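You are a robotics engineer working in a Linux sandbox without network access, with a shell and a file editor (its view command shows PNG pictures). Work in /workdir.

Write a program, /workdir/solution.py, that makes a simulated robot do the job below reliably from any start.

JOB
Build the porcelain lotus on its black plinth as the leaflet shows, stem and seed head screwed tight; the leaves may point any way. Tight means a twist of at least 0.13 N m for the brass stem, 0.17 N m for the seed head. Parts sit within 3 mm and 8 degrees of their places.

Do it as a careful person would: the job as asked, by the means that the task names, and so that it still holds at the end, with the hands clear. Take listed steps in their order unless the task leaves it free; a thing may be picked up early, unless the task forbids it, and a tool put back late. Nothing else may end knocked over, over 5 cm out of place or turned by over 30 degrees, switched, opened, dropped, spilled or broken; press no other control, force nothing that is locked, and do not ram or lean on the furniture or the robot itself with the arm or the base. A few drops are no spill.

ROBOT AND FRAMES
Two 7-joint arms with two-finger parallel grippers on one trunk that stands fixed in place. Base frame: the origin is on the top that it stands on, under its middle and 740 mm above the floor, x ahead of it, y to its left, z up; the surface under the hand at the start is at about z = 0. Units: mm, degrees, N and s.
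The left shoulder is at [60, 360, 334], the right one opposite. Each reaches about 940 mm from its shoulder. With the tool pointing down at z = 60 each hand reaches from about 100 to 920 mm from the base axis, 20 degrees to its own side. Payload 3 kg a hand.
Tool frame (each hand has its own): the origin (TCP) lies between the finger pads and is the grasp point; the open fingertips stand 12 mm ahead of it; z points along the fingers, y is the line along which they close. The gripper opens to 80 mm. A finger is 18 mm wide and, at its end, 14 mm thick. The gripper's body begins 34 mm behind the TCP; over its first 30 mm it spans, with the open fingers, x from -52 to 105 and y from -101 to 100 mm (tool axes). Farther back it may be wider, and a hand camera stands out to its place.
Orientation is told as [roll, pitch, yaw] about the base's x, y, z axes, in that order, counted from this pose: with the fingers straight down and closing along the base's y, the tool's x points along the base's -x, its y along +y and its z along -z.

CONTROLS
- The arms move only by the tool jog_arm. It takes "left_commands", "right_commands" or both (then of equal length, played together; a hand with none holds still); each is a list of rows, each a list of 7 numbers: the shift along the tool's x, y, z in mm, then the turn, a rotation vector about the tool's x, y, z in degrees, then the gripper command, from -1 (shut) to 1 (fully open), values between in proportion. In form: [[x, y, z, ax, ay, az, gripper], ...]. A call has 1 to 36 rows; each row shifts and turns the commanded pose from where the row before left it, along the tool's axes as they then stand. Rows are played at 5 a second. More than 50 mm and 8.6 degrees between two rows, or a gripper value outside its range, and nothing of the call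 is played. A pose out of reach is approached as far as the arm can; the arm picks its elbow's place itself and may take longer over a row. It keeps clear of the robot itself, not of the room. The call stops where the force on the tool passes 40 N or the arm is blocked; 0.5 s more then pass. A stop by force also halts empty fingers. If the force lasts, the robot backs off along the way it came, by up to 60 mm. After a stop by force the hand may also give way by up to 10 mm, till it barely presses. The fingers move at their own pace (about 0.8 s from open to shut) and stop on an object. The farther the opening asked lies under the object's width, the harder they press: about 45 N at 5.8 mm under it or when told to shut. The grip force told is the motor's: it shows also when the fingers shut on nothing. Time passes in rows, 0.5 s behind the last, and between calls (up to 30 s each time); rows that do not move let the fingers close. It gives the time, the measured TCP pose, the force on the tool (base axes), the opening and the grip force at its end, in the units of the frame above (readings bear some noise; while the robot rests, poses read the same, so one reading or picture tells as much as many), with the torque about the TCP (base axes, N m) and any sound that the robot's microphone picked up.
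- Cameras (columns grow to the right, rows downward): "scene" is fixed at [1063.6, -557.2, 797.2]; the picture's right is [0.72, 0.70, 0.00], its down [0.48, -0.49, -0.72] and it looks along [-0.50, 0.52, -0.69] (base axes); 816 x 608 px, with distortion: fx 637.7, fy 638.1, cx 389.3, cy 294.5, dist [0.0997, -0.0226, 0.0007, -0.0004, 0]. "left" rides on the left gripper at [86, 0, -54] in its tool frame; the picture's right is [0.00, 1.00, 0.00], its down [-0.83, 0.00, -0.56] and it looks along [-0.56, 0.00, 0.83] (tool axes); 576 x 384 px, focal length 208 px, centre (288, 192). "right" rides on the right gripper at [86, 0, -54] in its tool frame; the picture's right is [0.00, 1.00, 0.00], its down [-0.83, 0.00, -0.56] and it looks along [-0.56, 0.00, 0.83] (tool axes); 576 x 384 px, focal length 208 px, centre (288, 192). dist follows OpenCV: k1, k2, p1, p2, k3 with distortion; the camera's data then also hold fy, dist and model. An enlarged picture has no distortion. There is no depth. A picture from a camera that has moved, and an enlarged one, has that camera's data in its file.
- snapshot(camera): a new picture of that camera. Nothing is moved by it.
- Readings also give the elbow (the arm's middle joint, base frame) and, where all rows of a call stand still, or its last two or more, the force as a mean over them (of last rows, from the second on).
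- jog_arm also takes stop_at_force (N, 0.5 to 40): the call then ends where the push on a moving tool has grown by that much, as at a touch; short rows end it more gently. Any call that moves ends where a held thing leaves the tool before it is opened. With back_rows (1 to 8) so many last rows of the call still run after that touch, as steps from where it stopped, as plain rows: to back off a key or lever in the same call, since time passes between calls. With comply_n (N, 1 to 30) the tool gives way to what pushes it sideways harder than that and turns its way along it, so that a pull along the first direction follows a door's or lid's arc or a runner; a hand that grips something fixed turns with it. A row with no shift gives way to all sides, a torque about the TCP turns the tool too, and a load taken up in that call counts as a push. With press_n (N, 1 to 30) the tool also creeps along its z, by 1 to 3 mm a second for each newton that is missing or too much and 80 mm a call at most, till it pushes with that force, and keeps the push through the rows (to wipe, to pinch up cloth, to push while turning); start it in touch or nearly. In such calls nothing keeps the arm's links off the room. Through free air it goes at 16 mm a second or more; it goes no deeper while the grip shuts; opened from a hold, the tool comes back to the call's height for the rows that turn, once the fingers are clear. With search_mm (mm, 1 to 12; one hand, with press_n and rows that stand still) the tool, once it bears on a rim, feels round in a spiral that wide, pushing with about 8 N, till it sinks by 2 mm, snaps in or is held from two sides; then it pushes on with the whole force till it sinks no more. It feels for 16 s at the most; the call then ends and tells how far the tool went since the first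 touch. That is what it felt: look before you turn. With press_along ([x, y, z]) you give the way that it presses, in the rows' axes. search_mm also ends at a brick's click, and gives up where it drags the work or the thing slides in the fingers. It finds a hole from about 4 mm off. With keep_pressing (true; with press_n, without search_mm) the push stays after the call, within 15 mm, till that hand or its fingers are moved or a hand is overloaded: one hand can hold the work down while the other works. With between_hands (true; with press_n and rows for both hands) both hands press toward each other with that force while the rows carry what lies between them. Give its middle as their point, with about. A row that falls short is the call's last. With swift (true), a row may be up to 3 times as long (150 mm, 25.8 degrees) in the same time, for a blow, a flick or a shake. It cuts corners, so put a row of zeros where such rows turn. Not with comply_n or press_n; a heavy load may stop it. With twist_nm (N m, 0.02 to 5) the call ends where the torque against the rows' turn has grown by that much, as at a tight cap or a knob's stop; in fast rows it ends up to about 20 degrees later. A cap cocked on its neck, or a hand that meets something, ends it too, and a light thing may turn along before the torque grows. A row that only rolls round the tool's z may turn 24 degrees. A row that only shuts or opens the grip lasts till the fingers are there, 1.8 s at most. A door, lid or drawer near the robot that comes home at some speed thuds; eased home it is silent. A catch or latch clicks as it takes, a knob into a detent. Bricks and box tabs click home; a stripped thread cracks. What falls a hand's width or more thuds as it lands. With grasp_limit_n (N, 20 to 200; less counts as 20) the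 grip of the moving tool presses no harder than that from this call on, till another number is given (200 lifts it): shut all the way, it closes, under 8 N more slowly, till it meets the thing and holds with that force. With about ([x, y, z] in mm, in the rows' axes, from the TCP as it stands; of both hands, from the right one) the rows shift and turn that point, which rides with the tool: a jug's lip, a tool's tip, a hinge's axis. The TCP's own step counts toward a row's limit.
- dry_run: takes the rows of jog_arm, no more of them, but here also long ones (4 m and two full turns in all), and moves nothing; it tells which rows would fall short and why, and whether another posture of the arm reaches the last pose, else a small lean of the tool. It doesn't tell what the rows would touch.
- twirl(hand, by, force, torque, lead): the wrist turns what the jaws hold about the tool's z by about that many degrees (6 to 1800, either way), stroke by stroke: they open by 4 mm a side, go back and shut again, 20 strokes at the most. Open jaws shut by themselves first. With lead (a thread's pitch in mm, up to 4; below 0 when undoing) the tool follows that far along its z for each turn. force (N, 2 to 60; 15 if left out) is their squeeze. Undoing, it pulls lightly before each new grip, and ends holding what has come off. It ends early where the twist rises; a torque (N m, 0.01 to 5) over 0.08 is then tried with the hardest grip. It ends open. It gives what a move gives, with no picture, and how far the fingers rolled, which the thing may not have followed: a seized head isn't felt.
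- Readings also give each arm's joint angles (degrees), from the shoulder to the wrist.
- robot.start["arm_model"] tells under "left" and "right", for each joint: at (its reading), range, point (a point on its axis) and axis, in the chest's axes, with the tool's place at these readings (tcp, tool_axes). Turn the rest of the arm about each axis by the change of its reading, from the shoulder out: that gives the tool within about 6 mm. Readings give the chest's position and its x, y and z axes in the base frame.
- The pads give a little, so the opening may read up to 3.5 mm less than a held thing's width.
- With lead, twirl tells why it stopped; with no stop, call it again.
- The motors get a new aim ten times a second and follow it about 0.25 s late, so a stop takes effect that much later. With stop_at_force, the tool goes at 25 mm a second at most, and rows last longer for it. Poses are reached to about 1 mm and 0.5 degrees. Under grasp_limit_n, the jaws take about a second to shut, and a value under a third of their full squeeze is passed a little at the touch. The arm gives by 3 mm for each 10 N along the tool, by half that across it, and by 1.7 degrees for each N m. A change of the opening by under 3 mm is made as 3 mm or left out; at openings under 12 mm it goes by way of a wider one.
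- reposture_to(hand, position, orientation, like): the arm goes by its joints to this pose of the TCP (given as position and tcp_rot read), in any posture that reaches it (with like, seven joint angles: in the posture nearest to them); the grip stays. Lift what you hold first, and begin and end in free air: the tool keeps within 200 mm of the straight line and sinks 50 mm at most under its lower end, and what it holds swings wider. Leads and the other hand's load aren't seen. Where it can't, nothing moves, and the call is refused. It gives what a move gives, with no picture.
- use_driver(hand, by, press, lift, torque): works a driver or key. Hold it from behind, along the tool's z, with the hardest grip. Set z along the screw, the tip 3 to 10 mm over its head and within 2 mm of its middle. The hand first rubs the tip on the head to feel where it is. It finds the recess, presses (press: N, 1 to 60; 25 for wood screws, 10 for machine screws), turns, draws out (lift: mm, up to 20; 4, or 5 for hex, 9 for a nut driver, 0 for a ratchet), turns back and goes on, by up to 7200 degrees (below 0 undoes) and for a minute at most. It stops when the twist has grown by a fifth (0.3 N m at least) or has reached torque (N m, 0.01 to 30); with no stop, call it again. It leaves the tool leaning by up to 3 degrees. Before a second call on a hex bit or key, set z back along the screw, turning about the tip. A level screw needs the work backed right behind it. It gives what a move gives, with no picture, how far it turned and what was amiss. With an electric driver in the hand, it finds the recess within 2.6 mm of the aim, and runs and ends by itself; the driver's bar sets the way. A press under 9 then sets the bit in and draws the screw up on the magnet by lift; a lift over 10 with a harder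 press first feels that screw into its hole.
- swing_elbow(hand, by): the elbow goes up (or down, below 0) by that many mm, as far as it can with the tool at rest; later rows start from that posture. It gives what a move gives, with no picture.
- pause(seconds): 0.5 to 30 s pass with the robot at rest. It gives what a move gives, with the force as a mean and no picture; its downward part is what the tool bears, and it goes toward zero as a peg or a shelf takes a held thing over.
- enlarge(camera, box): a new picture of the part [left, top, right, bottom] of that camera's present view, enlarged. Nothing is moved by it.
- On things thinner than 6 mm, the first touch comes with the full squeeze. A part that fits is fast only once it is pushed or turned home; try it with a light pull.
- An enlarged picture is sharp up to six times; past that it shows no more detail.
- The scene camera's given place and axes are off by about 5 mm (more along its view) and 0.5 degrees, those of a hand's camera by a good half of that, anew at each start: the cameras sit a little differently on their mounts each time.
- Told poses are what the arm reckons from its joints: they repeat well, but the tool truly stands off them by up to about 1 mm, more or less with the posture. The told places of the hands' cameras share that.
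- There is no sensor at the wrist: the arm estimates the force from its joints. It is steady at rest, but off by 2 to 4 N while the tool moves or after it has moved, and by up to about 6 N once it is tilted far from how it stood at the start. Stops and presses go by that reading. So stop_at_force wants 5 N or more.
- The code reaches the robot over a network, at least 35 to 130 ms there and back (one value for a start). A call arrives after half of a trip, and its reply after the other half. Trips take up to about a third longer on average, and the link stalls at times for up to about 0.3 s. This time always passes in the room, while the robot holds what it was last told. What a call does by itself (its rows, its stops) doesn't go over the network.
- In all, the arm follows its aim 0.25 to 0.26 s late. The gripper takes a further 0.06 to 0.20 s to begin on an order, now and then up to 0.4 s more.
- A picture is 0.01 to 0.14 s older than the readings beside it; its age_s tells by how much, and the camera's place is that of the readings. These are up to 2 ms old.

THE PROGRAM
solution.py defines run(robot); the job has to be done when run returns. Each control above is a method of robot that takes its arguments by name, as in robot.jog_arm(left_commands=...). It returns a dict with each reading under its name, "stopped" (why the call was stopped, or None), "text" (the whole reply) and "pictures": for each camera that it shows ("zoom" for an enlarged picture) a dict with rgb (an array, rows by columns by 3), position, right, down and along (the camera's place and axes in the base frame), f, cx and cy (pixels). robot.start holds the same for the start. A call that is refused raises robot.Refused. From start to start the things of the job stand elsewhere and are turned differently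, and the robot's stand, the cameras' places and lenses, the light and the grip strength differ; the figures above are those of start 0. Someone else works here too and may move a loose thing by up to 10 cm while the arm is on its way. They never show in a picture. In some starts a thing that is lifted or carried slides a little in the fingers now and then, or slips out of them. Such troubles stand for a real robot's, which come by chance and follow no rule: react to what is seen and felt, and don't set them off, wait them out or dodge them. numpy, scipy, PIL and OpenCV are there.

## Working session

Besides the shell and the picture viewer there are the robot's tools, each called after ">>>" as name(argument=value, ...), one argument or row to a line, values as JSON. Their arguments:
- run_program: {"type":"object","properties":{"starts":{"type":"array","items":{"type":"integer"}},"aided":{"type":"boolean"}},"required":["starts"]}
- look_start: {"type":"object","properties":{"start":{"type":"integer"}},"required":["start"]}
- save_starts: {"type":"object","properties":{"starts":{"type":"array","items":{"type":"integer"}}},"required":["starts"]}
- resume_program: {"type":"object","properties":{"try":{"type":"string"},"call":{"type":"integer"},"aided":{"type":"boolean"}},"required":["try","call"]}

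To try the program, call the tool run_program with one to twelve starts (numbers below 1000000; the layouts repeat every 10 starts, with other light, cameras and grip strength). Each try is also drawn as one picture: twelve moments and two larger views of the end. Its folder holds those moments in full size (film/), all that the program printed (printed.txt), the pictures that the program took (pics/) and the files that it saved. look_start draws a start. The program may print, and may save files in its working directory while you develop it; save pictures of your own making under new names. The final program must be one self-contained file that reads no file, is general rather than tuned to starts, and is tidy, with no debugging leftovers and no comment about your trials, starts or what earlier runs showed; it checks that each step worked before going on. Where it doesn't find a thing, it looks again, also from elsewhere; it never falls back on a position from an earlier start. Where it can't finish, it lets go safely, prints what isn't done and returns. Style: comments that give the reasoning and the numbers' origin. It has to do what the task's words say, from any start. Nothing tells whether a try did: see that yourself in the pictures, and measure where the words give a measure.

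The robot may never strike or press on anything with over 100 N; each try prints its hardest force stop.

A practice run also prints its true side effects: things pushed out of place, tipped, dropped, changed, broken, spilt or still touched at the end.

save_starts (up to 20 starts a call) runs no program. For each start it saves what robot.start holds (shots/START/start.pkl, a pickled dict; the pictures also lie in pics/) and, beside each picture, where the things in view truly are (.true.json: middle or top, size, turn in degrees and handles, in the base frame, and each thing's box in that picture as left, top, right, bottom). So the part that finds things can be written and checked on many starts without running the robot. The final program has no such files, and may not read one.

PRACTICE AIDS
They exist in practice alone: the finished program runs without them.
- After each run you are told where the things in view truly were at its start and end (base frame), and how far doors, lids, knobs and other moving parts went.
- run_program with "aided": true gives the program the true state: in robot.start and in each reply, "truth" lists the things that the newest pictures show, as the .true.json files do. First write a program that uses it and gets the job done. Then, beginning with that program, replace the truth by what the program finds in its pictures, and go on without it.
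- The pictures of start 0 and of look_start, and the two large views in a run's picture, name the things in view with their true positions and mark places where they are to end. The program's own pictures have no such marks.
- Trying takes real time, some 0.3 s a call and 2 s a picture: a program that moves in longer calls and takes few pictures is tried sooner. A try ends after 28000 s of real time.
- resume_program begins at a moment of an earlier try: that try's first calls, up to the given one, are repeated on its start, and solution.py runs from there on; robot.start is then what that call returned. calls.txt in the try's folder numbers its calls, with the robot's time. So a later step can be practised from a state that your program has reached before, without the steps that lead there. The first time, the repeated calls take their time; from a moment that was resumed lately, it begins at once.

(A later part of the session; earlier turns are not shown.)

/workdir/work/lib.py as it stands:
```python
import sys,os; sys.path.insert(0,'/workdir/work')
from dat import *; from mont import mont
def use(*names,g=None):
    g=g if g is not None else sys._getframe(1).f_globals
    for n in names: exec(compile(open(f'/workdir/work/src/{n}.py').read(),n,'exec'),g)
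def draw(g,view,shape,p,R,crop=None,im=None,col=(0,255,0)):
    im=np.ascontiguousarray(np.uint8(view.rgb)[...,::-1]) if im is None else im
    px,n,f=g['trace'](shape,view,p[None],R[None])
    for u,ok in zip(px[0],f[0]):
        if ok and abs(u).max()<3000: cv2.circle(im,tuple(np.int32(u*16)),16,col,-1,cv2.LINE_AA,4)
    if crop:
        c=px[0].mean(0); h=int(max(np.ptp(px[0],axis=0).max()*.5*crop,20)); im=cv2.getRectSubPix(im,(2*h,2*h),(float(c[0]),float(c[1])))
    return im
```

>>> run_program(
  starts=[50,51,52,53,54,55,56,57,58,59],
  aided=true,
)

```text
start 50: the program ran to its end; ended at 1075 s after 896 calls; force stops 1, the hardest at 40 N; side effects: none; picture: runs/020_start50/film.png
truly, at the start (base frame, mm): lotus plinth middle [470.0, -10.0, 21.0], turned 90.0 degrees; stem bead middle [699.0, -288.0, 9.0], turned -77.0 degrees; large lotus leaf middle [611.0, -337.0, 17.0], turned -93.0 degrees; stem bead middle [488.0, -414.0, 19.0], turned -119.0 degrees; small lotus leaf middle [516.0, -329.0, 17.0], turned -87.0 degrees; stem bead middle [495.0, -228.0, 19.0], turned 89.0 degrees; sepal ring middle [395.0, -415.0, 16.0], turned -170.0 degrees; widest petal ring middle [371.0, 353.0, 32.0], turned -42.0 degrees; wide petal ring middle [620.0, 231.0, 30.0], turned 99.0 degrees; narrow petal ring middle [590.0, 387.0, 26.0], turned 85.0 degrees; smallest petal ring middle [500.0, 213.0, 22.0], turned 89.0 degrees; brass stem middle [400.0, -236.0, 101.0], turned 179.0 degrees; seed head middle [405.0, 214.0, 23.0], turned 179.0 degrees; stem board middle [498.0, -308.0, 10.0], turned 89.0 degrees; petal board middle [521.0, 288.0, 5.0], turned 89.0 degrees
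truly, at the end (base frame, mm): lotus plinth middle [469.0, -10.0, 21.0], turned 90.0 degrees; stem bead middle [469.0, -10.0, 119.0], turned -48.0 degrees; large lotus leaf middle [516.0, -13.0, 68.0], turned -5.0 degrees; stem bead middle [469.0, -10.0, 55.0], turned -11.0 degrees; small lotus leaf middle [505.0, -11.0, 101.0], turned -2.0 degrees; stem bead middle [469.0, -10.0, 87.0], turned 90.0 degrees; sepal ring middle [467.0, -9.0, 134.0], turned 162.0 degrees; widest petal ring middle [471.0, -10.0, 162.0], turned -44.0 degrees; wide petal ring middle [470.0, -10.0, 175.0], turned 115.0 degrees; narrow petal ring middle [470.0, -8.0, 186.0], turned 95.0 degrees; smallest petal ring middle [470.0, -10.0, 197.0], turned 127.0 degrees; brass stem middle [469.0, -10.0, 121.0], turned -159.0 degrees; seed head middle [511.0, -46.0, 187.0], turned 2.0 degrees; petal board middle [521.0, 288.0, 5.0], turned 89.0 degrees; stem board middle [498.0, -308.0, 10.0], turned 89.0 degrees
the seed head is no longer where it was
no seed head is to be seen
no seed head is to be seen
no seed head is to be seen
no seed head is to be seen
no seed head is to be seen
no seed head is to be seen
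no seed head is to be seen
Stopped: the seed head could not be brought to its place
Not done: seed head

start 51: the program ran to its end; ended at 927 s after 808 calls; force stops 0; side effects: none; picture: runs/020_start51/film.png
truly, at the start (base frame, mm): lotus plinth middle [470.0, -10.0, 21.0], turned 90.0 degrees; stem bead middle [620.0, -220.0, 19.0], turned 90.0 degrees; large lotus leaf middle [608.0, -327.0, 17.0], turned -92.0 degrees; stem bead middle [432.0, -355.0, 19.0], turned 125.0 degrees; small lotus leaf middle [512.0, -321.0, 17.0], turned -86.0 degrees; stem bead middle [490.0, -220.0, 19.0], turned 90.0 degrees; sepal ring middle [382.0, -416.0, 16.0], turned 93.0 degrees; widest petal ring middle [397.0, 389.0, 32.0], turned 162.0 degrees; wide petal ring middle [611.0, 231.0, 30.0], turned 96.0 degrees; narrow petal ring middle [593.0, 393.0, 26.0], turned -163.0 degrees; smallest petal ring middle [490.0, 219.0, 22.0], turned 86.0 degrees; brass stem middle [395.0, -230.0, 101.0], turned 180.0 degrees; seed head middle [395.0, 226.0, 23.0], turned 176.0 degrees; stem board middle [495.0, -300.0, 10.0], turned 90.0 degrees; petal board middle [515.0, 293.0, 5.0], turned 86.0 degrees
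truly, at the end (base frame, mm): lotus plinth middle [466.0, -7.0, 21.0], turned 89.0 degrees; stem bead middle [466.0, -7.0, 119.0], turned 82.0 degrees; large lotus leaf middle [513.0, -13.0, 71.0], turned -7.0 degrees; stem bead middle [467.0, -7.0, 87.0], turned 178.0 degrees; small lotus leaf middle [501.0, -13.0, 103.0], turned -10.0 degrees; stem bead middle [467.0, -7.0, 55.0], turned 89.0 degrees; sepal ring middle [466.0, -4.0, 134.0], turned 91.0 degrees; widest petal ring middle [466.0, -7.0, 162.0], turned -177.0 degrees; wide petal ring middle [466.0, -7.0, 175.0], turned 114.0 degrees; narrow petal ring middle [464.0, -7.0, 186.0], turned -166.0 degrees; smallest petal ring middle [466.0, -7.0, 197.0], turned 62.0 degrees; brass stem middle [467.0, -7.0, 121.0], turned -159.0 degrees; seed head middle [467.0, -7.0, 213.0], turned -165.0 degrees; petal board middle [515.0, 293.0, 5.0], turned 86.0 degrees; stem board middle [495.0, -300.0, 10.0], turned 90.0 degrees

start 52: the program ran to its end; ended at 864 s after 739 calls; force stops 0; side effects: none; picture: runs/020_start52/film.png
truly, at the start (base frame, mm): lotus plinth middle [470.0, 40.0, 21.0], turned 90.0 degrees; stem bead middle [620.0, -170.0, 19.0], turned 90.0 degrees; large lotus leaf middle [609.0, -276.0, 17.0], turned -92.0 degrees; stem bead middle [555.0, -170.0, 19.0], turned 90.0 degrees; small lotus leaf middle [513.0, -270.0, 17.0], turned -86.0 degrees; stem bead middle [490.0, -170.0, 19.0], turned 90.0 degrees; sepal ring middle [413.0, -347.0, 16.0], turned -122.0 degrees; widest petal ring middle [400.0, 386.0, 32.0], turned 79.0 degrees; wide petal ring middle [601.0, 289.0, 30.0], turned 99.0 degrees; narrow petal ring middle [631.0, 412.0, 26.0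], turned -168.0 degrees; smallest petal ring middle [481.0, 271.0, 22.0], turned 89.0 degrees; brass stem middle [395.0, -180.0, 101.0], turned 180.0 degrees; seed head middle [386.0, 273.0, 23.0], turned 179.0 degrees; petal board middle [502.0, 346.0, 5.0], turned 89.0 degrees; stem board middle [495.0, -250.0, 10.0], turned 90.0 degrees
truly, at the end (base frame, mm): lotus plinth middle [469.0, 36.0, 21.0], turned 87.0 degrees; stem bead middle [469.0, 36.0, 119.0], turned 89.0 degrees; large lotus leaf middle [516.0, 33.0, 68.0], turned -3.0 degrees; stem bead middle [469.0, 36.0, 87.0], turned 142.0 degrees; small lotus leaf middle [505.0, 38.0, 101.0], turned 3.0 degrees; stem bead middle [469.0, 36.0, 55.0], turned 83.0 degrees; sepal ring middle [467.0, 33.0, 134.0], turned -129.0 degrees; widest petal ring middle [470.0, 35.0, 162.0], turned 88.0 degrees; wide petal ring middle [470.0, 36.0, 175.0], turned 112.0 degrees; narrow petal ring middle [476.0, 37.0, 221.0], turned -172.0 degrees; smallest petal ring middle [481.0, 272.0, 22.0], turned 89.0 degrees; brass stem middle [469.0, 36.0, 121.0], turned -160.0 degrees; seed head middle [386.0, 273.0, 23.0], turned 179.0 degrees; petal board middle [502.0, 346.0, 5.0], turned 89.0 degrees; stem board middle [495.0, -250.0, 10.0], turned 90.0 degrees
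the narrow ring slipped out
no narrow ring is to be seen
no narrow ring is to be seen
no narrow ring is to be seen
no narrow ring is to be seen
no narrow ring is to be seen
no narrow ring is to be seen
no narrow ring is to be seen
Stopped: the narrow ring could not be brought to its place
Not done: narrow ring, smallest ring, seed head

start 53: the program ran to its end; ended at 945 s after 893 calls; force stops 0; side effects: none; picture: runs/020_start53/film.png
truly, at the start (base frame, mm): lotus plinth middle [470.0, -10.0, 21.0], turned 90.0 degrees; stem bead middle [620.0, -220.0, 19.0], turned 90.0 degrees; large lotus leaf middle [608.0, -327.0, 17.0], turned -92.0 degrees; stem bead middle [587.0, -439.0, 9.0], turned 1.0 degrees; small lotus leaf middle [512.0, -321.0, 17.0], turned -86.0 degrees; stem bead middle [490.0, -220.0, 19.0], turned 90.0 degrees; sepal ring middle [408.0, -397.0, 16.0], turned -92.0 degrees; widest petal ring middle [380.0, 388.0, 32.0], turned -177.0 degrees; wide petal ring middle [595.0, 225.0, 30.0], turned 100.0 degrees; narrow petal ring middle [569.0, 432.0, 17.0], turned 72.0 degrees; smallest petal ring middle [475.0, 205.0, 22.0], turned 90.0 degrees; brass stem middle [395.0, -230.0, 101.0], turned 180.0 degrees; seed head middle [544.0, 342.0, 23.0], turned 116.0 degrees; stem board middle [495.0, -300.0, 10.0], turned 90.0 degrees; petal board middle [495.0, 280.0, 5.0], turned 90.0 degrees
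truly, at the end (base frame, mm): lotus plinth middle [461.0, -16.0, 21.0], turned 87.0 degrees; stem bead middle [461.0, -16.0, 88.0], turned 102.0 degrees; large lotus leaf middle [507.0, -11.0, 68.0], turned 6.0 degrees; stem bead middle [461.0, -16.0, 120.0], turned 74.0 degrees; small lotus leaf middle [496.0, -17.0, 101.0], turned -1.0 degrees; stem bead middle [461.0, -16.0, 55.0], turned 95.0 degrees; sepal ring middle [459.0, -18.0, 135.0], turned -121.0 degrees; widest petal ring middle [380.0, 388.0, 32.0], turned -177.0 degrees; wide petal ring middle [595.0, 225.0, 30.0], turned 100.0 degrees; narrow petal ring middle [569.0, 432.0, 17.0], turned 72.0 degrees; smallest petal ring middle [475.0, 205.0, 22.0], turned 90.0 degrees; brass stem middle [461.0, -16.0, 121.0], turned -160.0 degrees; seed head middle [544.0, 342.0, 23.0], turned 116.0 degrees; petal board middle [495.0, 280.0, 5.0], turned 90.0 degrees; stem board middle [495.0, -300.0, 10.0], turned 90.0 degrees
the small leaf does not go on
Stopped: the sepal ring does not turn to its place
Not done: widest ring, wide ring, narrow ring, smallest ring, seed head

start 54: the program ran to its end; ended at 949 s after 753 calls; force stops 0; side effects: none; picture: runs/020_start54/film.png
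truly, at the start (base frame, mm): lotus plinth middle [470.0, -10.0, 21.0], turned 90.0 degrees; stem bead middle [620.0, -220.0, 19.0], turned 90.0 degrees; large lotus leaf middle [608.0, -327.0, 17.0], turned -92.0 degrees; stem bead middle [555.0, -220.0, 19.0], turned 90.0 degrees; small lotus leaf middle [512.0, -321.0, 17.0], turned -86.0 degrees; stem bead middle [490.0, -220.0, 19.0], turned 90.0 degrees; sepal ring middle [425.0, -383.0, 16.0], turned -69.0 degrees; widest petal ring middle [400.0, 373.0, 32.0], turned -63.0 degrees; wide petal ring middle [615.0, 249.0, 30.0], turned 103.0 degrees; narrow petal ring middle [544.0, 456.0, 16.0], turned 98.0 degrees; smallest petal ring middle [497.0, 223.0, 22.0], turned 93.0 degrees; brass stem middle [395.0, -230.0, 101.0], turned 180.0 degrees; seed head middle [402.0, 219.0, 23.0], turned -177.0 degrees; stem board middle [495.0, -300.0, 10.0], turned 90.0 degrees; petal board middle [513.0, 299.0, 5.0], turned 93.0 degrees
truly, at the end (base frame, mm): lotus plinth middle [470.0, -10.0, 21.0], turned 89.0 degrees; large lotus leaf middle [517.0, -14.0, 71.0], turned -5.0 degrees; stem bead middle [470.0, -10.0, 87.0], turned 85.0 degrees; small lotus leaf middle [505.0, -12.0, 103.0], turned -4.0 degrees; stem bead middle [470.0, -10.0, 55.0], turned 89.0 degrees; sepal ring middle [471.0, -12.0, 134.0], turned -50.0 degrees; widest petal ring middle [470.0, -10.0, 162.0], turned -44.0 degrees; wide petal ring middle [470.0, -10.0, 175.0], turned 111.0 degrees; narrow petal ring middle [469.0, -8.0, 186.0], turned 92.0 degrees; smallest petal ring middle [469.0, -10.0, 197.0], turned 60.0 degrees; brass stem middle [470.0, -10.0, 121.0], turned -157.0 degrees; seed head middle [470.0, -10.0, 213.0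], turned -154.0 degrees; petal board middle [513.0, 298.0, 5.0], turned 93.0 degrees; stem board middle [495.0, -300.0, 10.0], turned 90.0 degrees
the plinth is no longer where it was

start 55: the program ran to its end; ended at 1007 s after 938 calls; force stops 0; side effects: none; picture: runs/020_start55/film.png
truly, at the start (base frame, mm): lotus plinth middle [470.0, -10.0, 21.0], turned 90.0 degrees; stem bead middle [620.0, -411.0, 19.0], turned -144.0 degrees; large lotus leaf middle [609.0, -326.0, 17.0], turned -92.0 degrees; stem bead middle [555.0, -220.0, 19.0], turned 90.0 degrees; small lotus leaf middle [513.0, -320.0, 17.0], turned -86.0 degrees; stem bead middle [490.0, -220.0, 19.0], turned 90.0 degrees; sepal ring middle [423.0, -416.0, 16.0], turned -57.0 degrees; widest petal ring middle [392.0, 345.0, 32.0], turned -157.0 degrees; wide petal ring middle [615.0, 238.0, 30.0], turned 101.0 degrees; narrow petal ring middle [598.0, 389.0, 26.0], turned 158.0 degrees; smallest petal ring middle [495.0, 217.0, 22.0], turned 91.0 degrees; brass stem middle [395.0, -230.0, 101.0], turned 180.0 degrees; seed head middle [400.0, 215.0, 23.0], turned -179.0 degrees; petal board middle [514.0, 292.0, 5.0], turned 91.0 degrees; stem board middle [495.0, -300.0, 10.0], turned 90.0 degrees; lotus leaflet middle [190.0, -10.0, 133.0], turned 90.0 degrees
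truly, at the end (base frame, mm): lotus plinth middle [466.0, -11.0, 21.0], turned 89.0 degrees; stem bead middle [466.0, -12.0, 55.0], turned -80.0 degrees; large lotus leaf middle [513.0, -15.0, 68.0], turned -5.0 degrees; small lotus leaf middle [502.0, -13.0, 101.0], turned -2.0 degrees; stem bead middle [466.0, -11.0, 87.0], turned 90.0 degrees; sepal ring middle [468.0, -14.0, 134.0], turned -56.0 degrees; widest petal ring middle [467.0, -11.0, 162.0], turned -134.0 degrees; wide petal ring middle [467.0, -12.0, 175.0], turned 115.0 degrees; narrow petal ring middle [465.0, -10.0, 186.0], turned 144.0 degrees; smallest petal ring middle [467.0, -11.0, 197.0], turned 74.0 degrees; brass stem middle [466.0, -11.0, 121.0], turned -158.0 degrees; seed head middle [400.0, 215.0, 23.0], turned -179.0 degrees; petal board middle [514.0, 292.0, 5.0], turned 91.0 degrees; stem board middle [495.0, -300.0, 10.0], turned 90.0 degrees
the small leaf does not go on
Stopped: the smallest ring does not turn to its place
Not done: seed head

start 56: the program ran to its end; ended at 801 s after 743 calls; force stops 1, the hardest at 40 N; side effects: none; picture: runs/020_start56/film.png
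truly, at the start (base frame, mm): lotus plinth middle [470.0, 40.0, 21.0], turned 90.0 degrees; stem bead middle [620.0, -170.0, 19.0], turned 90.0 degrees; large lotus leaf middle [609.0, -276.0, 17.0], turned -92.0 degrees; stem bead middle [555.0, -170.0, 19.0], turned 90.0 degrees; small lotus leaf middle [513.0, -270.0, 17.0], turned -86.0 degrees; stem bead middle [490.0, -170.0, 19.0], turned 90.0 degrees; sepal ring middle [401.0, -350.0, 16.0], turned -57.0 degrees; widest petal ring middle [351.0, 420.0, 29.0], turned -151.0 degrees; wide petal ring middle [624.0, 299.0, 30.0], turned 101.0 degrees; narrow petal ring middle [617.0, 430.0, 26.0], turned 79.0 degrees; smallest petal ring middle [504.0, 277.0, 22.0], turned 91.0 degrees; brass stem middle [395.0, -180.0, 101.0], turned 180.0 degrees; seed head middle [409.0, 276.0, 23.0], turned -179.0 degrees; stem board middle [495.0, -250.0, 10.0], turned 90.0 degrees; petal board middle [523.0, 353.0, 5.0], turned 91.0 degrees
truly, at the end (base frame, mm): lotus plinth middle [493.0, 7.0, 21.0], turned 55.0 degrees; stem bead middle [494.0, 6.0, 87.0], turned 58.0 degrees; large lotus leaf middle [532.0, -20.0, 71.0], turned -35.0 degrees; stem bead middle [493.0, 7.0, 119.0], turned 56.0 degrees; small lotus leaf middle [524.0, -12.0, 103.0], turned -32.0 degrees; stem bead middle [494.0, 7.0, 55.0], turned 61.0 degrees; sepal ring middle [493.0, 5.0, 134.0], turned -86.0 degrees; widest petal ring middle [493.0, 7.0, 162.0], turned -174.0 degrees; wide petal ring middle [493.0, 6.0, 175.0], turned 74.0 degrees; narrow petal ring middle [495.0, 8.0, 186.0], turned 52.0 degrees; smallest petal ring middle [493.0, 7.0, 197.0], turned 22.0 degrees; brass stem middle [493.0, 7.0, 121.0], turned 169.0 degrees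; seed head middle [493.0, 7.0, 213.0], turned 171.0 degrees; petal board middle [523.0, 353.0, 5.0], turned 91.0 degrees; stem board middle [495.0, -250.0, 10.0], turned 90.0 degrees
the left hand did not get through: None
the plinth is no longer where it was

start 57: the program ran to its end; ended at 1066 s after 991 calls; force stops 0; side effects: none; picture: runs/020_start57/film.png
truly, at the start (base frame, mm): lotus plinth middle [470.0, -10.0, 21.0], turned 90.0 degrees; stem bead middle [403.0, -445.0, 9.0], turned -5.0 degrees; large lotus leaf middle [608.0, -327.0, 17.0], turned -92.0 degrees; stem bead middle [471.0, -406.0, 19.0], turned -91.0 degrees; small lotus leaf middle [512.0, -321.0, 17.0], turned -86.0 degrees; stem bead middle [490.0, -220.0, 19.0], turned 90.0 degrees; sepal ring middle [405.0, -342.0, 16.0], turned 90.0 degrees; widest petal ring middle [417.0, 433.0, 24.0], turned 164.0 degrees; wide petal ring middle [595.0, 225.0, 30.0], turned 100.0 degrees; narrow petal ring middle [595.0, 366.0, 26.0], turned -59.0 degrees; smallest petal ring middle [419.0, 299.0, 22.0], turned 99.0 degrees; brass stem middle [395.0, -230.0, 101.0], turned 180.0 degrees; seed head middle [346.0, 299.0, 23.0], turned 57.0 degrees; petal board middle [495.0, 280.0, 5.0], turned 90.0 degrees; stem board middle [495.0, -300.0, 10.0], turned 90.0 degrees
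truly, at the end (base frame, mm): lotus plinth middle [469.0, -14.0, 21.0], turned 86.0 degrees; stem bead middle [468.0, -13.0, 119.0], turned -173.0 degrees; large lotus leaf middle [516.0, -19.0, 71.0], turned -6.0 degrees; stem bead middle [469.0, -14.0, 55.0], turned 6.0 degrees; small lotus leaf middle [504.0, -12.0, 103.0], turned 1.0 degrees; stem bead middle [469.0, -13.0, 87.0], turned 115.0 degrees; sepal ring middle [468.0, -11.0, 134.0], turned 87.0 degrees; widest petal ring middle [468.0, -13.0, 162.0], turned 177.0 degrees; wide petal ring middle [468.0, -13.0, 175.0], turned 110.0 degrees; narrow petal ring middle [469.0, -15.0, 186.0], turned -67.0 degrees; smallest petal ring middle [468.0, -13.0, 197.0], turned 56.0 degrees; brass stem middle [469.0, -14.0, 121.0], turned -160.0 degrees; seed head middle [469.0, -14.0, 213.0], turned 79.0 degrees; stem board middle [495.0, -300.0, 10.0], turned 90.0 degrees; petal board middle [495.0, 280.0, 5.0], turned 90.0 degrees
the large leaf is no longer where it was

start 58: the program ran to its end; ended at 744 s after 605 calls; force stops 0; side effects: none; picture: runs/020_start58/film.png
truly, at the start (base frame, mm): lotus plinth middle [470.0, -10.0, 21.0], turned 90.0 degrees; stem bead middle [672.0, -370.0, 9.0], turned -10.0 degrees; large lotus leaf middle [608.0, -327.0, 17.0], turned -92.0 degrees; stem bead middle [555.0, -220.0, 19.0], turned 90.0 degrees; small lotus leaf middle [512.0, -321.0, 17.0], turned -86.0 degrees; stem bead middle [423.0, -434.0, 9.0], turned 176.0 degrees; sepal ring middle [405.0, -342.0, 16.0], turned 90.0 degrees; widest petal ring middle [424.0, 381.0, 32.0], turned 98.0 degrees; wide petal ring middle [610.0, 236.0, 30.0], turned 102.0 degrees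; narrow petal ring middle [659.0, 382.0, 26.0], turned -119.0 degrees; smallest petal ring middle [560.0, 367.0, 22.0], turned -171.0 degrees; brass stem middle [395.0, -230.0, 101.0], turned 180.0 degrees; seed head middle [215.0, 303.0, 13.0], turned -70.0 degrees; stem board middle [495.0, -300.0, 10.0], turned 90.0 degrees; petal board middle [509.0, 288.0, 5.0], turned 92.0 degrees
truly, at the end (base frame, mm): lotus plinth middle [470.0, -13.0, 21.0], turned 87.0 degrees; stem bead middle [470.0, -13.0, 119.0], turned 160.0 degrees; large lotus leaf middle [516.0, -19.0, 68.0], turned -8.0 degrees; stem bead middle [470.0, -13.0, 87.0], turned 91.0 degrees; small lotus leaf middle [506.0, -16.0, 101.0], turned -4.0 degrees; stem bead middle [470.0, -13.0, 55.0], turned 97.0 degrees; sepal ring middle [470.0, -10.0, 134.0], turned 88.0 degrees; widest petal ring middle [471.0, -13.0, 162.0], turned 90.0 degrees; wide petal ring middle [471.0, -13.0, 175.0], turned 113.0 degrees; narrow petal ring middle [469.0, -12.0, 186.0], turned 147.0 degrees; smallest petal ring middle [471.0, -13.0, 197.0], turned -171.0 degrees; brass stem middle [470.0, -13.0, 121.0], turned -160.0 degrees; seed head middle [215.0, 303.0, 13.0], turned -70.0 degrees; petal board middle [509.0, 288.0, 5.0], turned 92.0 degrees; stem board middle [495.0, -300.0, 10.0], turned 90.0 degrees
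the narrow ring slipped out
Stopped: the smallest ring does not turn to its place
Not done: seed head

start 59: the program ran to its end; ended at 806 s after 627 calls; force stops 0; side effects: none; picture: runs/020_start59/film.png
truly, at the start (base frame, mm): lotus plinth middle [470.0, -10.0, 21.0], turned 90.0 degrees; stem bead middle [699.0, -323.0, 9.0], turned -72.0 degrees; large lotus leaf middle [608.0, -327.0, 17.0], turned -92.0 degrees; stem bead middle [555.0, -220.0, 19.0], turned 90.0 degrees; small lotus leaf middle [512.0, -321.0, 17.0], turned -86.0 degrees; stem bead middle [521.0, -402.0, 19.0], turned -126.0 degrees; sepal ring middle [409.0, -404.0, 16.0], turned -56.0 degrees; widest petal ring middle [374.0, 336.0, 32.0], turned -167.0 degrees; wide petal ring middle [595.0, 225.0, 30.0], turned 100.0 degrees; narrow petal ring middle [607.0, 361.0, 26.0], turned 111.0 degrees; smallest petal ring middle [475.0, 205.0, 22.0], turned 90.0 degrees; brass stem middle [395.0, -230.0, 101.0], turned 180.0 degrees; stem board middle [495.0, -300.0, 10.0], turned 90.0 degrees; petal board middle [495.0, 280.0, 5.0], turned 90.0 degrees
truly, at the end (base frame, mm): lotus plinth middle [473.0, -13.0, 21.0], turned 85.0 degrees; stem bead middle [473.0, -12.0, 119.0], turned -42.0 degrees; large lotus leaf middle [520.0, -21.0, 71.0], turned -10.0 degrees; stem bead middle [474.0, -12.0, 87.0], turned 88.0 degrees; small lotus leaf middle [508.0, -19.0, 103.0], turned -10.0 degrees; stem bead middle [474.0, -12.0, 55.0], turned -85.0 degrees; sepal ring middle [474.0, -15.0, 134.0], turned -62.0 degrees; widest petal ring middle [473.0, -13.0, 162.0], turned 177.0 degrees; wide petal ring middle [473.0, -13.0, 175.0], turned 108.0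 degrees; narrow petal ring middle [473.0, -11.0, 186.0], turned 86.0 degrees; smallest petal ring middle [473.0, -12.0, 197.0], turned 56.0 degrees; brass stem middle [473.0, -13.0, 121.0], turned -162.0 degrees; seed head middle [473.0, -13.0, 213.0], turned -172.0 degrees; stem board middle [495.0, -300.0, 10.0], turned 90.0 degrees; petal board middle [495.0, 280.0, 5.0], turned 90.0 degrees
```

```bash
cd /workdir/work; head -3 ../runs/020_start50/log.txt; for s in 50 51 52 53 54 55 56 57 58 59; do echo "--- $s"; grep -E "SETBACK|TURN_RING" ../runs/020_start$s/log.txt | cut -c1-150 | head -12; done
```

```text
[   0.0] cwd /workdir/runs/020_start50
[   1.4] mount right [ 0.35  0.15 -6.16  0.   -0.    0.14]
[   3.2] mount left [ 0.88 -0.67  3.09  0.   -0.    0.19]
--- 50
[ 598.6]   TURN_RING smallest ring 4.3
[ 611.1]   TURN_RING smallest ring 3.7
[ 624.0]   TURN_RING smallest ring 5.8
[ 637.4]   TURN_RING smallest ring 5.0
[ 688.8] SETBACK in look_at the seed head is no longer where it was
[ 743.8] SETBACK in find no seed head is to be seen
[ 766.3]   TURN_RING smallest ring -4.2
[ 803.2] SETBACK in find no seed head is to be seen
[ 853.1] SETBACK in find no seed head is to be seen
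[ 901.6] SETBACK in find no seed head is to be seen
[ 926.5]   TURN_RING smallest ring 3.6
[ 962.6] SETBACK in find no seed head is to be seen
--- 51
--- 52
[ 520.0] SETBACK in approach the narrow ring slipped out
[ 566.7] SETBACK in find no narrow ring is to be seen
[ 616.8] SETBACK in find no narrow ring is to be seen
[ 664.1] SETBACK in find no narrow ring is to be seen
[ 711.1] SETBACK in find no narrow ring is to be seen
[ 755.5] SETBACK in find no narrow ring is to be seen
[ 807.9] SETBACK in find no narrow ring is to be seen
[ 852.7] SETBACK in find no narrow ring is to be seen
--- 53
[ 697.3] SETBACK in thread the small leaf does not go on
[ 891.2]   TURN_RING sepal ring 4.2
[ 903.4]   TURN_RING sepal ring 7.0
[ 915.8]   TURN_RING sepal ring 9.6
[ 928.2]   TURN_RING sepal ring 8.2
[ 940.6]   TURN_RING sepal ring 8.5
--- 54
[ 678.5]   TURN_RING narrow ring 4.8
[ 766.8] SETBACK in hold_plinth the plinth is no longer where it was
--- 55
[ 651.7] SETBACK in thread the small leaf does not go on
[ 953.8]   TURN_RING smallest ring 6.7
[ 965.9]   TURN_RING smallest ring 5.8
[ 977.7]   TURN_RING smallest ring 6.2
[ 989.7]   TURN_RING smallest ring 7.7
[1001.7]   TURN_RING smallest ring 8.2
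--- 56
[ 450.1] SETBACK in line_up the left hand did not get through: None
[ 518.7]   TURN_RING widest ring -4.0
[ 664.3] SETBACK in hold_plinth the plinth is no longer where it was
--- 57
[ 232.2] SETBACK in line_up the large leaf is no longer where it was
--- 58
[ 576.5] SETBACK in pick_up the narrow ring slipped out
[ 641.9]   TURN_RING narrow ring -4.5
[ 689.6]   TURN_RING smallest ring 6.8
[ 701.6]   TURN_RING smallest ring 7.7
[ 713.9]   TURN_RING smallest ring 5.5
[ 726.5]   TURN_RING smallest ring 11.0
[ 738.8]   TURN_RING smallest ring 6.6
--- 59
```

```bash
cd /workdir/work; sed -n '/== 10 smallest/,$p' ../runs/020_start50/log.txt | cut -c1-230 | head -90; cat show.py jl.py
```

```text
[ 523.7] == 10 smallest ring elbows [[164.0, -367.0, 643.0], [142.0, 345.0, 649.8]]
[ 526.0]   #118 fit_plinth 0.66 plinth [468.09  -7.42   0.  ] ax [ 0.   0.  57.3] yaw -0.4 TRUE [469.0, -10.0, 21.0] yaw 90.0 tilt 0
[ 531.0]   #120 recognise smallest ring at [500.   210.69  20.  ] 0.82 smallest ring [500.26 212.96  10.  ] ax [-0.   0.  57.3] yaw 28.9 TRUE [500.0, 213.0, 22.0] yaw 89.0 tilt 0
[ 531.0]   grasp left [500.26 212.96  36.  ] -1 [-0. -0. -0.] out [0. 0. 0.]
[ 534.5]   #121 line_up 0.65 smallest ring [500.9  213.98  10.  ] ax [-0.   0.  57.3] yaw 28.2 TRUE [500.0, 213.0, 22.0] yaw 89.0 tilt 0
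[ 543.4]     picked smallest ring [ 0.43  0.09 26.3 ] ax [  0.4   -0.2  -57.29] yaw -23.8 w 56.8 19.0
[ 546.3]   #122 look_in_hand 0.53 smallest ring [526.23 -32.89 228.21] ax [-12.49   4.94  55.7 ] yaw 7.5 TRUE [521.0, -32.0, 241.0] yaw 67.0 tilt 1
[ 546.3]     held smallest ring [-3.84 -0.07 26.95] ax [ 13.63  -0.17 -55.65] yaw 29.6 w 56.8
[ 547.6]   #123 post [470.53  -9.24   0.  ] plinth [468.09  -7.42   0.  ]
[ 549.9]   #124 look_in_hand 0.49 smallest ring [471.6  -10.67 222.12] ax [-13.13   5.74  55.48] yaw 8.0 TRUE [466.0, -9.0, 235.0] yaw 67.0 tilt 1
[ 549.9]     held smallest ring [-4.68 -0.3  27.68] ax [ 14.15  -0.22 -55.53] yaw 29.8 w 56.8
[ 555.4]    jog thread left stopped in row 1 (left hand): the force on the tool changed  [] [] [472.0, -7.3, 238.1] [0.0, 0.5, 0.7] 56.8
[ 559.5]    jog thread left stopped in row 1 (left hand): the force on the tool changed  [] [] [472.4, -7.2, 237.6] [-0.9, 1.3, 0.7] 56.8
[ 562.2]    jog thread left stopped in row 1 (left hand): the force on the tool changed  [] [] [472.4, -8.8, 237.9] [-0.2, 1.4, -0.3] 56.8
[ 566.3]    jog thread left stopped in row 1 (left hand): the force on the tool changed  [] [] [472.5, -6.3, 237.3] [0.3, 1.7, -0.2] 56.8
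[ 568.9]    jog thread left stopped in row 1 (left hand): the force on the tool changed  [] [] [470.9, -8.5, 237.7] [-0.6, 1.3, 0.6] 56.8
[ 573.1]    jog thread left stopped in row 1 (left hand): the force on the tool changed  [] [] [473.7, -9.1, 237.1] [-0.7, 1.1, 1.6] 56.8
[ 575.6]    jog thread left stopped in row 1 (left hand): the force on the tool changed  [] [] [472.0, -6.4, 236.7] [0.0, 0.5, 0.2] 56.8
[ 580.0]    jog thread left stopped in row 1 (left hand): the force on the tool changed  [] [] [471.9, -10.2, 237.0] [-0.7, 1.5, 0.2] 56.8
[ 584.6]    jog thread left stopped in row 1 (left hand): the force on the tool changed  [] [] [474.0, -7.1, 222.2] [-0.4, 1.5, 0.5] 56.8
[ 584.6]   threaded base [472.19  -8.8  194.24] lowest 189.1 tcp [474.   -7.1 222.2] 34 [-0.2 14.6 -0. ] [-0.4, 1.5, 0.5]
[ 588.7] ALL inspect lotus_plin:21/90/0 stem_bead:119/-48/4 large_lotu:68/-5/4 stem_bead:55/-11/1 small_lotu:101/-2/4 stem_bead:87/90/4 sepal_ring:134/162/4 widest_pet:162/-44/4 wide_petal:175/115/4 narrow_pet:186/95/4 smallest_p:
[ 588.7]   #125 fit_plinth 0.65 plinth [469.62 -10.96   0.  ] ax [ 0.   0.  57.3] yaw 89.5 TRUE [469.0, -10.0, 21.0] yaw 90.0 tilt 0
[ 588.7]   #125 inspect 0.48 smallest ring [469.61 -10.96 186.41] ax [ 1.69  0.35 57.27] yaw 9.8 TRUE [470.0, -10.0, 197.0] yaw 125.0 tilt 4
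[ 595.4]    jog turn_ring left stopped in row 1 (left hand): the force on the tool changed  [] [] [479.3, 12.3, 213.8] [0.5, 0.3, 0.5] 11.9
[ 596.9]     turn left 7 T [0.07, -0.19, 0.13] F [-0.7, 1.4, 0.1] 0.3 11.9 [481.7  11.3 215.2]
[ 597.7]     turn left -3 T [0.24, 0.01, 0.24] F [-0.2, 0.7, -0.1] 0.1 11.9 [480.6  11.9 214.8]
[ 598.6]   TURN_RING smallest ring 4.3
[ 602.0] ALL inspect lotus_plin:21/90/0 stem_bead:119/-48/4 large_lotu:68/-5/4 stem_bead:55/-11/1 small_lotu:101/-2/4 stem_bead:87/90/4 sepal_ring:134/162/4 widest_pet:162/-44/4 wide_petal:175/115/4 narrow_pet:186/95/4 smallest_p:
[ 602.0]   #126 fit_plinth 0.66 plinth [469.68 -10.68   0.  ] ax [ 0.   0.  57.3] yaw -0.5 TRUE [469.0, -10.0, 21.0] yaw 90.0 tilt 0
[ 602.0]   #126 inspect 0.52 smallest ring [470.57 -10.68 185.96] ax [ 0.57  0.48 57.29] yaw 9.2 TRUE [470.0, -10.0, 197.0] yaw 127.0 tilt 4
[ 607.9]    jog turn_ring left stopped in row 1 (left hand): the force on the tool changed  [] [] [479.2, 13.1, 214.1] [0.2, 0.1, 0.5] 11.9
[ 609.4]     turn left 6 T [0.16, 0.14, 0.06] F [1.1, 1.1, -0.6] 0.2 11.9 [481.2  12.2 214.9]
[ 610.2]     turn left -3 T [0.09, 0.07, 0.11] F [1.5, 2.2, 0.4] 0.1 11.9 [479.6  12.4 215. ]
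[ 611.1]   TURN_RING smallest ring 3.7
[ 613.7] ALL inspect lotus_plin:21/90/0 stem_bead:119/-48/4 large_lotu:68/-5/4 stem_bead:55/-11/1 small_lotu:101/-2/4 stem_bead:87/90/4 sepal_ring:134/162/4 widest_pet:162/-44/4 wide_petal:175/115/4 narrow_pet:186/95/4 smallest_p:
[ 613.7]   #127 fit_plinth 0.65 plinth [469.83 -11.04   0.  ] ax [ 0.   0.  57.3] yaw -0.5 TRUE [469.0, -10.0, 21.0] yaw 90.0 tilt 0
[ 613.7]   #127 inspect 0.55 smallest ring [470.59 -11.04 185.69] ax [ 0.63 -0.04 57.29] yaw 11.3 TRUE [470.0, -10.0, 197.0] yaw 129.0 tilt 4
[ 620.5]    jog turn_ring left stopped in row 1 (left hand): the force on the tool changed  [] [] [478.1, 12.4, 214.1] [0.4, 1.3, 0.9] 12.9
[ 622.2]     turn left 9 T [-0.05, 0.15, 0.27] F [0.7, 1.3, 0.5] 0.0 12.9 [481.3  11.2 215.1]
[ 623.0]     turn left -3 T [0.09, 0.14, 0.35] F [0.2, 1.0, -0.4] 0.1 12.9 [480.6  12.2 215.2]
[ 624.0]   TURN_RING smallest ring 5.8
[ 627.4] ALL inspect lotus_plin:21/90/0 stem_bead:119/-48/4 large_lotu:68/-5/4 stem_bead:55/-11/1 small_lotu:101/-2/4 stem_bead:87/90/4 sepal_ring:134/162/4 widest_pet:162/-44/4 wide_petal:175/115/4 narrow_pet:186/95/4 smallest_p:
[ 627.4]   #128 fit_plinth 0.65 plinth [470.12 -10.86   0.  ] ax [ 0.   0.  57.3] yaw -0.5 TRUE [469.0, -10.0, 21.0] yaw 90.0 tilt 0
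[ 627.4]   #128 inspect 0.47 smallest ring [470.95 -10.86 185.84] ax [-0.41 -0.07 57.29] yaw 10.5 TRUE [470.0, -10.0, 197.0] yaw 127.0 tilt 4
[ 634.0]    jog turn_ring left stopped in row 1 (left hand): the force on the tool changed  [] [] [478.6, 13.3, 214.2] [0.2, 1.6, 1.0] 12.9
[ 635.7]     turn left 8 T [-0.21, 0.16, 0.19] F [0.3, 3.2, -0.5] 0.0 12.9 [481.7  11.6 215.7]
[ 636.5]     turn left -3 T [-0.07, 0.02, 0.22] F [0.3, 2.1, 0.7] 0.0 12.9 [480.9  12.2 215.2]
[ 637.4]   TURN_RING smallest ring 5.0
[ 640.8] ALL inspect lotus_plin:21/90/0 stem_bead:119/-48/4 large_lotu:68/-5/4 stem_bead:55/-11/1 small_lotu:101/-2/4 stem_bead:87/90/4 sepal_ring:134/162/4 widest_pet:162/-44/4 wide_petal:175/115/4 narrow_pet:186/95/4 smallest_p:
[ 640.8]   #129 fit_plinth 0.65 plinth [469.64 -10.58   0.  ] ax [ 0.   0.  57.3] yaw -0.5 TRUE [469.0, -10.0, 21.0] yaw 90.0 tilt 0
[ 640.8]   #129 inspect 0.52 smallest ring [470.48 -10.58 185.97] ax [ 0.62  0.56 57.29] yaw 8.6 TRUE [470.0, -10.0, 197.0] yaw 127.0 tilt 4
[ 640.8] == 11 seed head elbows [[164.0, -367.0, 643.0], [143.9, 344.9, 649.0]]
[ 643.0]   #132 fit_plinth 0.64 plinth [468.18  -7.49   0.  ] ax [ 0.   0.  57.3] yaw 89.6 TRUE [469.0, -10.0, 21.0] yaw 90.0 tilt 0
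[ 649.0]   #134 recognise seed head at [402.   212.78  20.  ] 0.77 seed head [405.38 213.89  10.  ] ax [ 0.  -0.  57.3] yaw 25.0 TRUE [405.0, 214.0, 23.0] yaw 179.0 tilt 0
[ 649.0]   grasp left [405.38 213.89  34.  ] 0 [0. 0. 0.] out [0. 0. 0.]
[ 653.5]   #135 line_up 0.63 seed head [405.52 214.62  10.  ] ax [ 0.  -0.  57.3] yaw 25.0 TRUE [405.0, 214.0, 23.0] yaw 179.0 tilt 0
[ 662.8]     picked seed head [-0.36  0.04 23.1 ] ax [  0.1  -0.1 -57.3] yaw -64.8 w 26.1 23.0
[ 664.9]   #136 look_in_hand 0.36 seed head [526.12  16.4  231.22] ax [-0.82 -0.5  57.29] yaw 52.9 TRUE [523.0, 16.0, 244.0] yaw -158.0 tilt 0
[ 664.9]     held seed head [-2.12 -0.91 23.45] ax [  1.17  -0.13 -57.29] yaw 26.8 w 26.1
[ 666.2]   #137 post [470.39  -9.13   0.  ] plinth [468.18  -7.49   0.  ]
[ 667.6]   #138 look_in_hand 0.36 seed head [458.73 -14.89 231.  ] ax [21.21  8.59 52.53] yaw 44.0 TRUE [468.0, -10.0, 235.0] yaw -158.0 tilt 0
[ 667.6]     held seed head [11.2  -1.06 14.76] ax [-23.01  -0.14 -52.48] yaw 22.0 w 26.1
[ 672.1]   threaded base [471.29  -8.33 206.69] lowest 207.0 tcp [475.6  -7.  224.7] 4 [  0.09 -23.5    0.  ] [1.7, 2.6, 8.0]
[ 674.1]     turn left 45 T [-0.02, 0.14, 0.2] F [3.1, 1.6, 6.9] 22.8 26.1 [475.9 -11.2 224.7]
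[ 679.6]   #139 fit_plinth 0.59 plinth [469.84  -9.99   0.  ] ax [ 0.   0.  57.3] yaw -0.5 TRUE [469.0, -10.0, 21.0] yaw 90.0 tilt 0
[ 683.9]   hold right [470.9 -64.7  42.6] [-2.7, 3.4, 21.8]
[ 688.8]   #140 look_at 0.22 seed head [477.08  -2.53 205.81] ax [ 0.   0.  57.3] yaw 1.8 TRUE [511.0, -46.0, 186.0] yaw 2.0 tilt 123
[ 688.8] SETBACK in look_at the seed head is no longer where it was
[ 690.0]    jog let_go right stopped in row 1 (right hand): the force on the tool passed  [] [] [471.4, -64.5, 42.7] [-2.6, 3.8, 0.0] 75.9
[ 702.6] ALL inspect lotus_plin:21/90/0 stem_bead:119/-48/4 large_lotu:68/-5/4 stem_bead:55/-11/1 small_lotu:101/-2/4 stem_bead:87/90/4 sepal_ring:134/162/4 widest_pet:162/-44/4 wide_petal:175/115/4 narrow_pet:186/95/4 smallest_p:
[ 702.6]   #141 fit_plinth 0.65 plinth [470.01 -10.81   0.  ] ax [ 0.   0.  57.3] yaw -0.5 TRUE [469.0, -10.0, 21.0] yaw 90.0 tilt 0
[ 702.6]   #141 inspect 0.15 seed head [471.2  -10.81 210.05] ax [ 0.   0.  57.3] yaw 46.1 TRUE [511.0, -46.0, 187.0] yaw 2.0 tilt 123
[ 706.4] ALL inspect lotus_plin:21/90/0 stem_bead:119/-48/4 large_lotu:68/-5/4 stem_bead:55/-11/1 small_lotu:101/-2/4 stem_bead:87/90/4 sepal_ring:134/162/4 widest_pet:162/-44/4 wide_petal:175/115/4 narrow_pet:186/95/4 smallest_p:
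[ 706.4]   #142 fit_plinth 0.66 plinth [468.53  -8.82   0.  ] ax [ 0.   0.  57.3] yaw -0.3 TRUE [469.0, -10.0, 21.0] yaw 90.0 tilt 0
[ 706.4]   #142 inspect 0.16 seed head [468.9   -8.82 197.3 ] ax [ 0.   0.  57.3] yaw 46.0 TRUE [511.0, -46.0, 187.0] yaw 2.0 tilt 123
[ 710.7] ALL inspect lotus_plin:21/90/0 stem_bead:119/-48/4 large_lotu:68/-5/4 stem_bead:55/-11/1 small_lotu:101/-2/4 stem_bead:87/90/4 sepal_ring:134/162/4 widest_pet:162/-44/4 wide_petal:175/115/4 narrow_pet:186/95/4 smallest_p:
[ 710.7]   #143 fit_plinth 0.65 plinth [469.99 -10.99   0.  ] ax [ 0.   0.  57.3] yaw 89.5 TRUE [469.0, -10.0, 21.0] yaw 90.0 tilt 0
[ 710.7]   #143 inspect 0.50 smallest ring [470.25 -10.99 186.36] ax [ 1.11  1.36 57.27] yaw 2.1 TRUE [470.0, -10.0, 197.0] yaw 121.0 tilt 4
[ 712.9]   #146 fit_plinth 0.65 plinth [468.19  -7.39   0.  ] ax [ 0.   0.  57.3] yaw -0.4 TRUE [469.0, -10.0, 21.0] yaw 90.0 tilt 0
[ 718.1]   #149 fit_plinth 0.67 plinth [468.6   -7.64   0.  ] ax [ 0.   0.  57.3] yaw -0.5 TRUE [469.0, -10.0, 21.0] yaw 90.0 tilt 0
[ 725.5]   #152 fit_plinth 0.38 plinth [472.8   -6.99   0.  ] ax [ 0.   0.  57.3] yaw -0.2 TRUE [469.0, -10.0, 21.0] yaw 90.0 tilt 0
[ 725.5]   #153 fit_plinth 0.39 plinth [473.82 -12.22   0.  ] ax [ 0.   0.  57.3] yaw -0.4 TRUE [469.0, -10.0, 21.0] yaw 90.0 tilt 0
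[ 743.8]   #158 fit_plinth 0.47 plinth [468.83  -8.51   0.  ] ax [ 0.   0.  57.3] yaw -0.4 TRUE [469.0, -10.0, 21.0] yaw 90.0 tilt 0
[ 743.8]   #159 fit_plinth 0.49 plinth [469.23  -3.53   0.  ] ax [ 0.   0.  57.3] yaw -0.5 TRUE [469.0, -10.0, 21.0] yaw 90.0 tilt 0
[ 743.8] SETBACK in find no seed head is to be seen
[ 750.4] ALL inspect lotus_plin:21/90/0 stem_bead:119/-48/4 large_lotu:68/-5/4 stem_bead:55/-11/1 small_lotu:101/-2/4 stem_bead:87/90/4 sepal_ring:134/162/4 widest_pet:162/-44/4 wide_petal:175/115/4 narrow_pet:186/95/4 smallest_p:
[ 750.4]   #160 fit_plinth 0.66 plinth [469.89 -11.03   0.  ] ax [ 0.   0.  57.3] yaw 89.5 TRUE [469.0, -10.0, 21.0] yaw 90.0 tilt 0
[ 750.4]   #160 inspect 0.20 seed head [470.72 -11.03 210.65] ax [ 0.   0.  57.3] yaw 53.6 TRUE [511.0, -46.0, 187.0] yaw 2.0 tilt 123
[ 753.9] ALL inspect lotus_plin:21/90/0 stem_bead:119/-48/4 large_lotu:68/-5/4 stem_bead:55/-11/1 small_lotu:101/-2/4 stem_bead:87/90/4 sepal_ring:134/162/4 widest_pet:162/-44/4 wide_petal:175/115/4 narrow_pet:186/95/4 smallest_p:
from lib import *
run,s=int(sys.argv[1]),int(sys.argv[2]); P=pics(run,s); ns=[int(a) for a in sys.argv[3:]]
mont([bgr(P[n],f"{n} {P[n]['ctx'].split('/')[-1]}") for n in ns],'a.png',min(len(ns),4) if len(ns)!=6 else 3,400 if len(ns)>6 else 480)
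import sys; from dat import *
np.set_printoptions(suppress=True, precision=1, linewidth=200)
run,s,t0,t1=int(sys.argv[1]),int(sys.argv[2]),float(sys.argv[3]),float(sys.argv[4])
for e in jogs(run,s):
    if t0<=e['clock']<=t1:
        h=e['hand'];r=e['r']; rows=np.array(e['rows'])
        print(f"{e['clock']:6.1f}",e['ctx'][:10],h[0],len(rows),rows[:,:6].sum(0),round((rows[-1,6]+1)*40,1),e['opts'] or '', '->',r[h+'_position'],r[h+'_tcp_rot'],'F',r[h+'_force'],r[h+'_width'],(r['stopped'] or '')[-30:])
```

```bash
cd /workdir/work; python3 show.py 20 50 122 124 136 138 140 141; cat t_hand.py; cat mk_hand.py; cat lib.py dat.py
```

```text
from lib import *
use('motion','vision','parts','hand')
np.set_printoptions(suppress=True, precision=1, linewidth=200)
D=pickle.load(open('hand019.pkl','rb'))
K={k.name:k for k in KINDS}
from collections import defaultdict
res=defaultdict(list)
for e in D:
    e['pic']['rgb']=cv2.imdecode(e['pic']['png'],1); v=View(e['pic'],e['mount']); p,R=e['p'],e['R']
    kind=K[e['picked'][0]]; was=Part(LEAF_HUB if kind in LEAVES else kind,*e['picked'][1:]).moved(p,R)
    pl,ax=refine(was.kind.shape,[v],was.place,was.axes,R.T[::2],was.axes[:,2] if was.kind.period else ())
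    a=Part(was.kind,pl,ax)
    pl,ax=refine(was.kind.shape,[v],was.place,was.axes,R.T[::2],[R[:,1],was.axes[:,2]] if was.kind.period else R[:,1])
    b=Part(was.kind,pl,ax)
    sight=(was.at(9)-v.eye); sight/=np.linalg.norm(sight); acr=np.cross(R[:,1],sight)
    d=a.at(9)-was.at(9); sw=np.degrees(np.cross(was.axes[:,2],b.axes[:,2])@R[:,1])
    key=was.kind.name+(' lying' if abs(e['picked'][2][0,2])>.95 else '')
    res[key].append((e['s'],e['n'],d@sight,d@acr,a.score([v]),sw,b.score([v])-a.score([v])))
for k,r in res.items():
    r=np.array(r); print(k,len(r)); print('  depth',r[:,2]); print('  across',r[:,3]); print('  score',np.int32(r[:,4]*100)); print('  swing',r[:,5]); print('  gain',np.int32(r[:,6]*100))
from lib import *
out=[]
for s in (40,41,42,43,44,46,47,48):
    P=pics(19,s); prev=None
    for i,e in enumerate(P):
        if e['ctx'].endswith('look_in_hand') and e['held'][0]!='stem':
            first=P[i-1]['ctx'].endswith('line_up')
            if first: prev=e['held']
            e=dict(e); e['picked']=prev; e['s']=s; e['first']=first; e['pic']=dict(e['pic']); del e['pic']['rgb']
            out.append(e)
pickle.dump(out,open('hand019.pkl','wb')); print(len(out))
import sys,os; sys.path.insert(0,'/workdir/work')
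from dat import *; from mont import mont
def use(*names,g=None):
    g=g if g is not None else sys._getframe(1).f_globals
    for n in names: exec(compile(open(f'/workdir/work/src/{n}.py').read(),n,'exec'),g)
def draw(g,view,shape,p,R,crop=None,im=None,col=(0,255,0)):
    im=np.ascontiguousarray(np.uint8(view.rgb)[...,::-1]) if im is None else im
    px,n,f=g['trace'](shape,view,p[None],R[None])
    for u,ok in zip(px[0],f[0]):
        if ok and abs(u).max()<3000: cv2.circle(im,tuple(np.int32(u*16)),16,col,-1,cv2.LINE_AA,4)
    if crop:
        c=px[0].mean(0); h=int(max(np.ptp(px[0],axis=0).max()*.5*crop,20)); im=cv2.getRectSubPix(im,(2*h,2*h),(float(c[0]),float(c[1])))
    return im
import pickle,cv2,numpy as np,glob
def load(run,s):
    L=pickle.load(open(f'/workdir/runs/{run:03d}_start{s}/log.pkl','rb'))
    for e in L:
        if 'pic' in e: e['pic']['rgb']=cv2.imdecode(e['pic']['png'],1)
    return L
def bgr(e,txt=None):
    im=np.ascontiguousarray(e['pic']['rgb'][...,::-1])
    if txt is not None: cv2.putText(im,txt,(4,18),0,.6,(0,255,255),1)
    return im
def pics(run,s):
    P=[e for e in pickle.load(open(f'/workdir/runs/{run:03d}_start{s}/log.pkl','rb')) if e['tag']=='pic']
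    for e in P: e['pic']['rgb']=cv2.imdecode(e['pic']['png'],1)
    return P
def jogs(run,s): return [e for e in pickle.load(open(f'/workdir/runs/{run:03d}_start{s}/log.pkl','rb')) if e['tag']=='jog']
```

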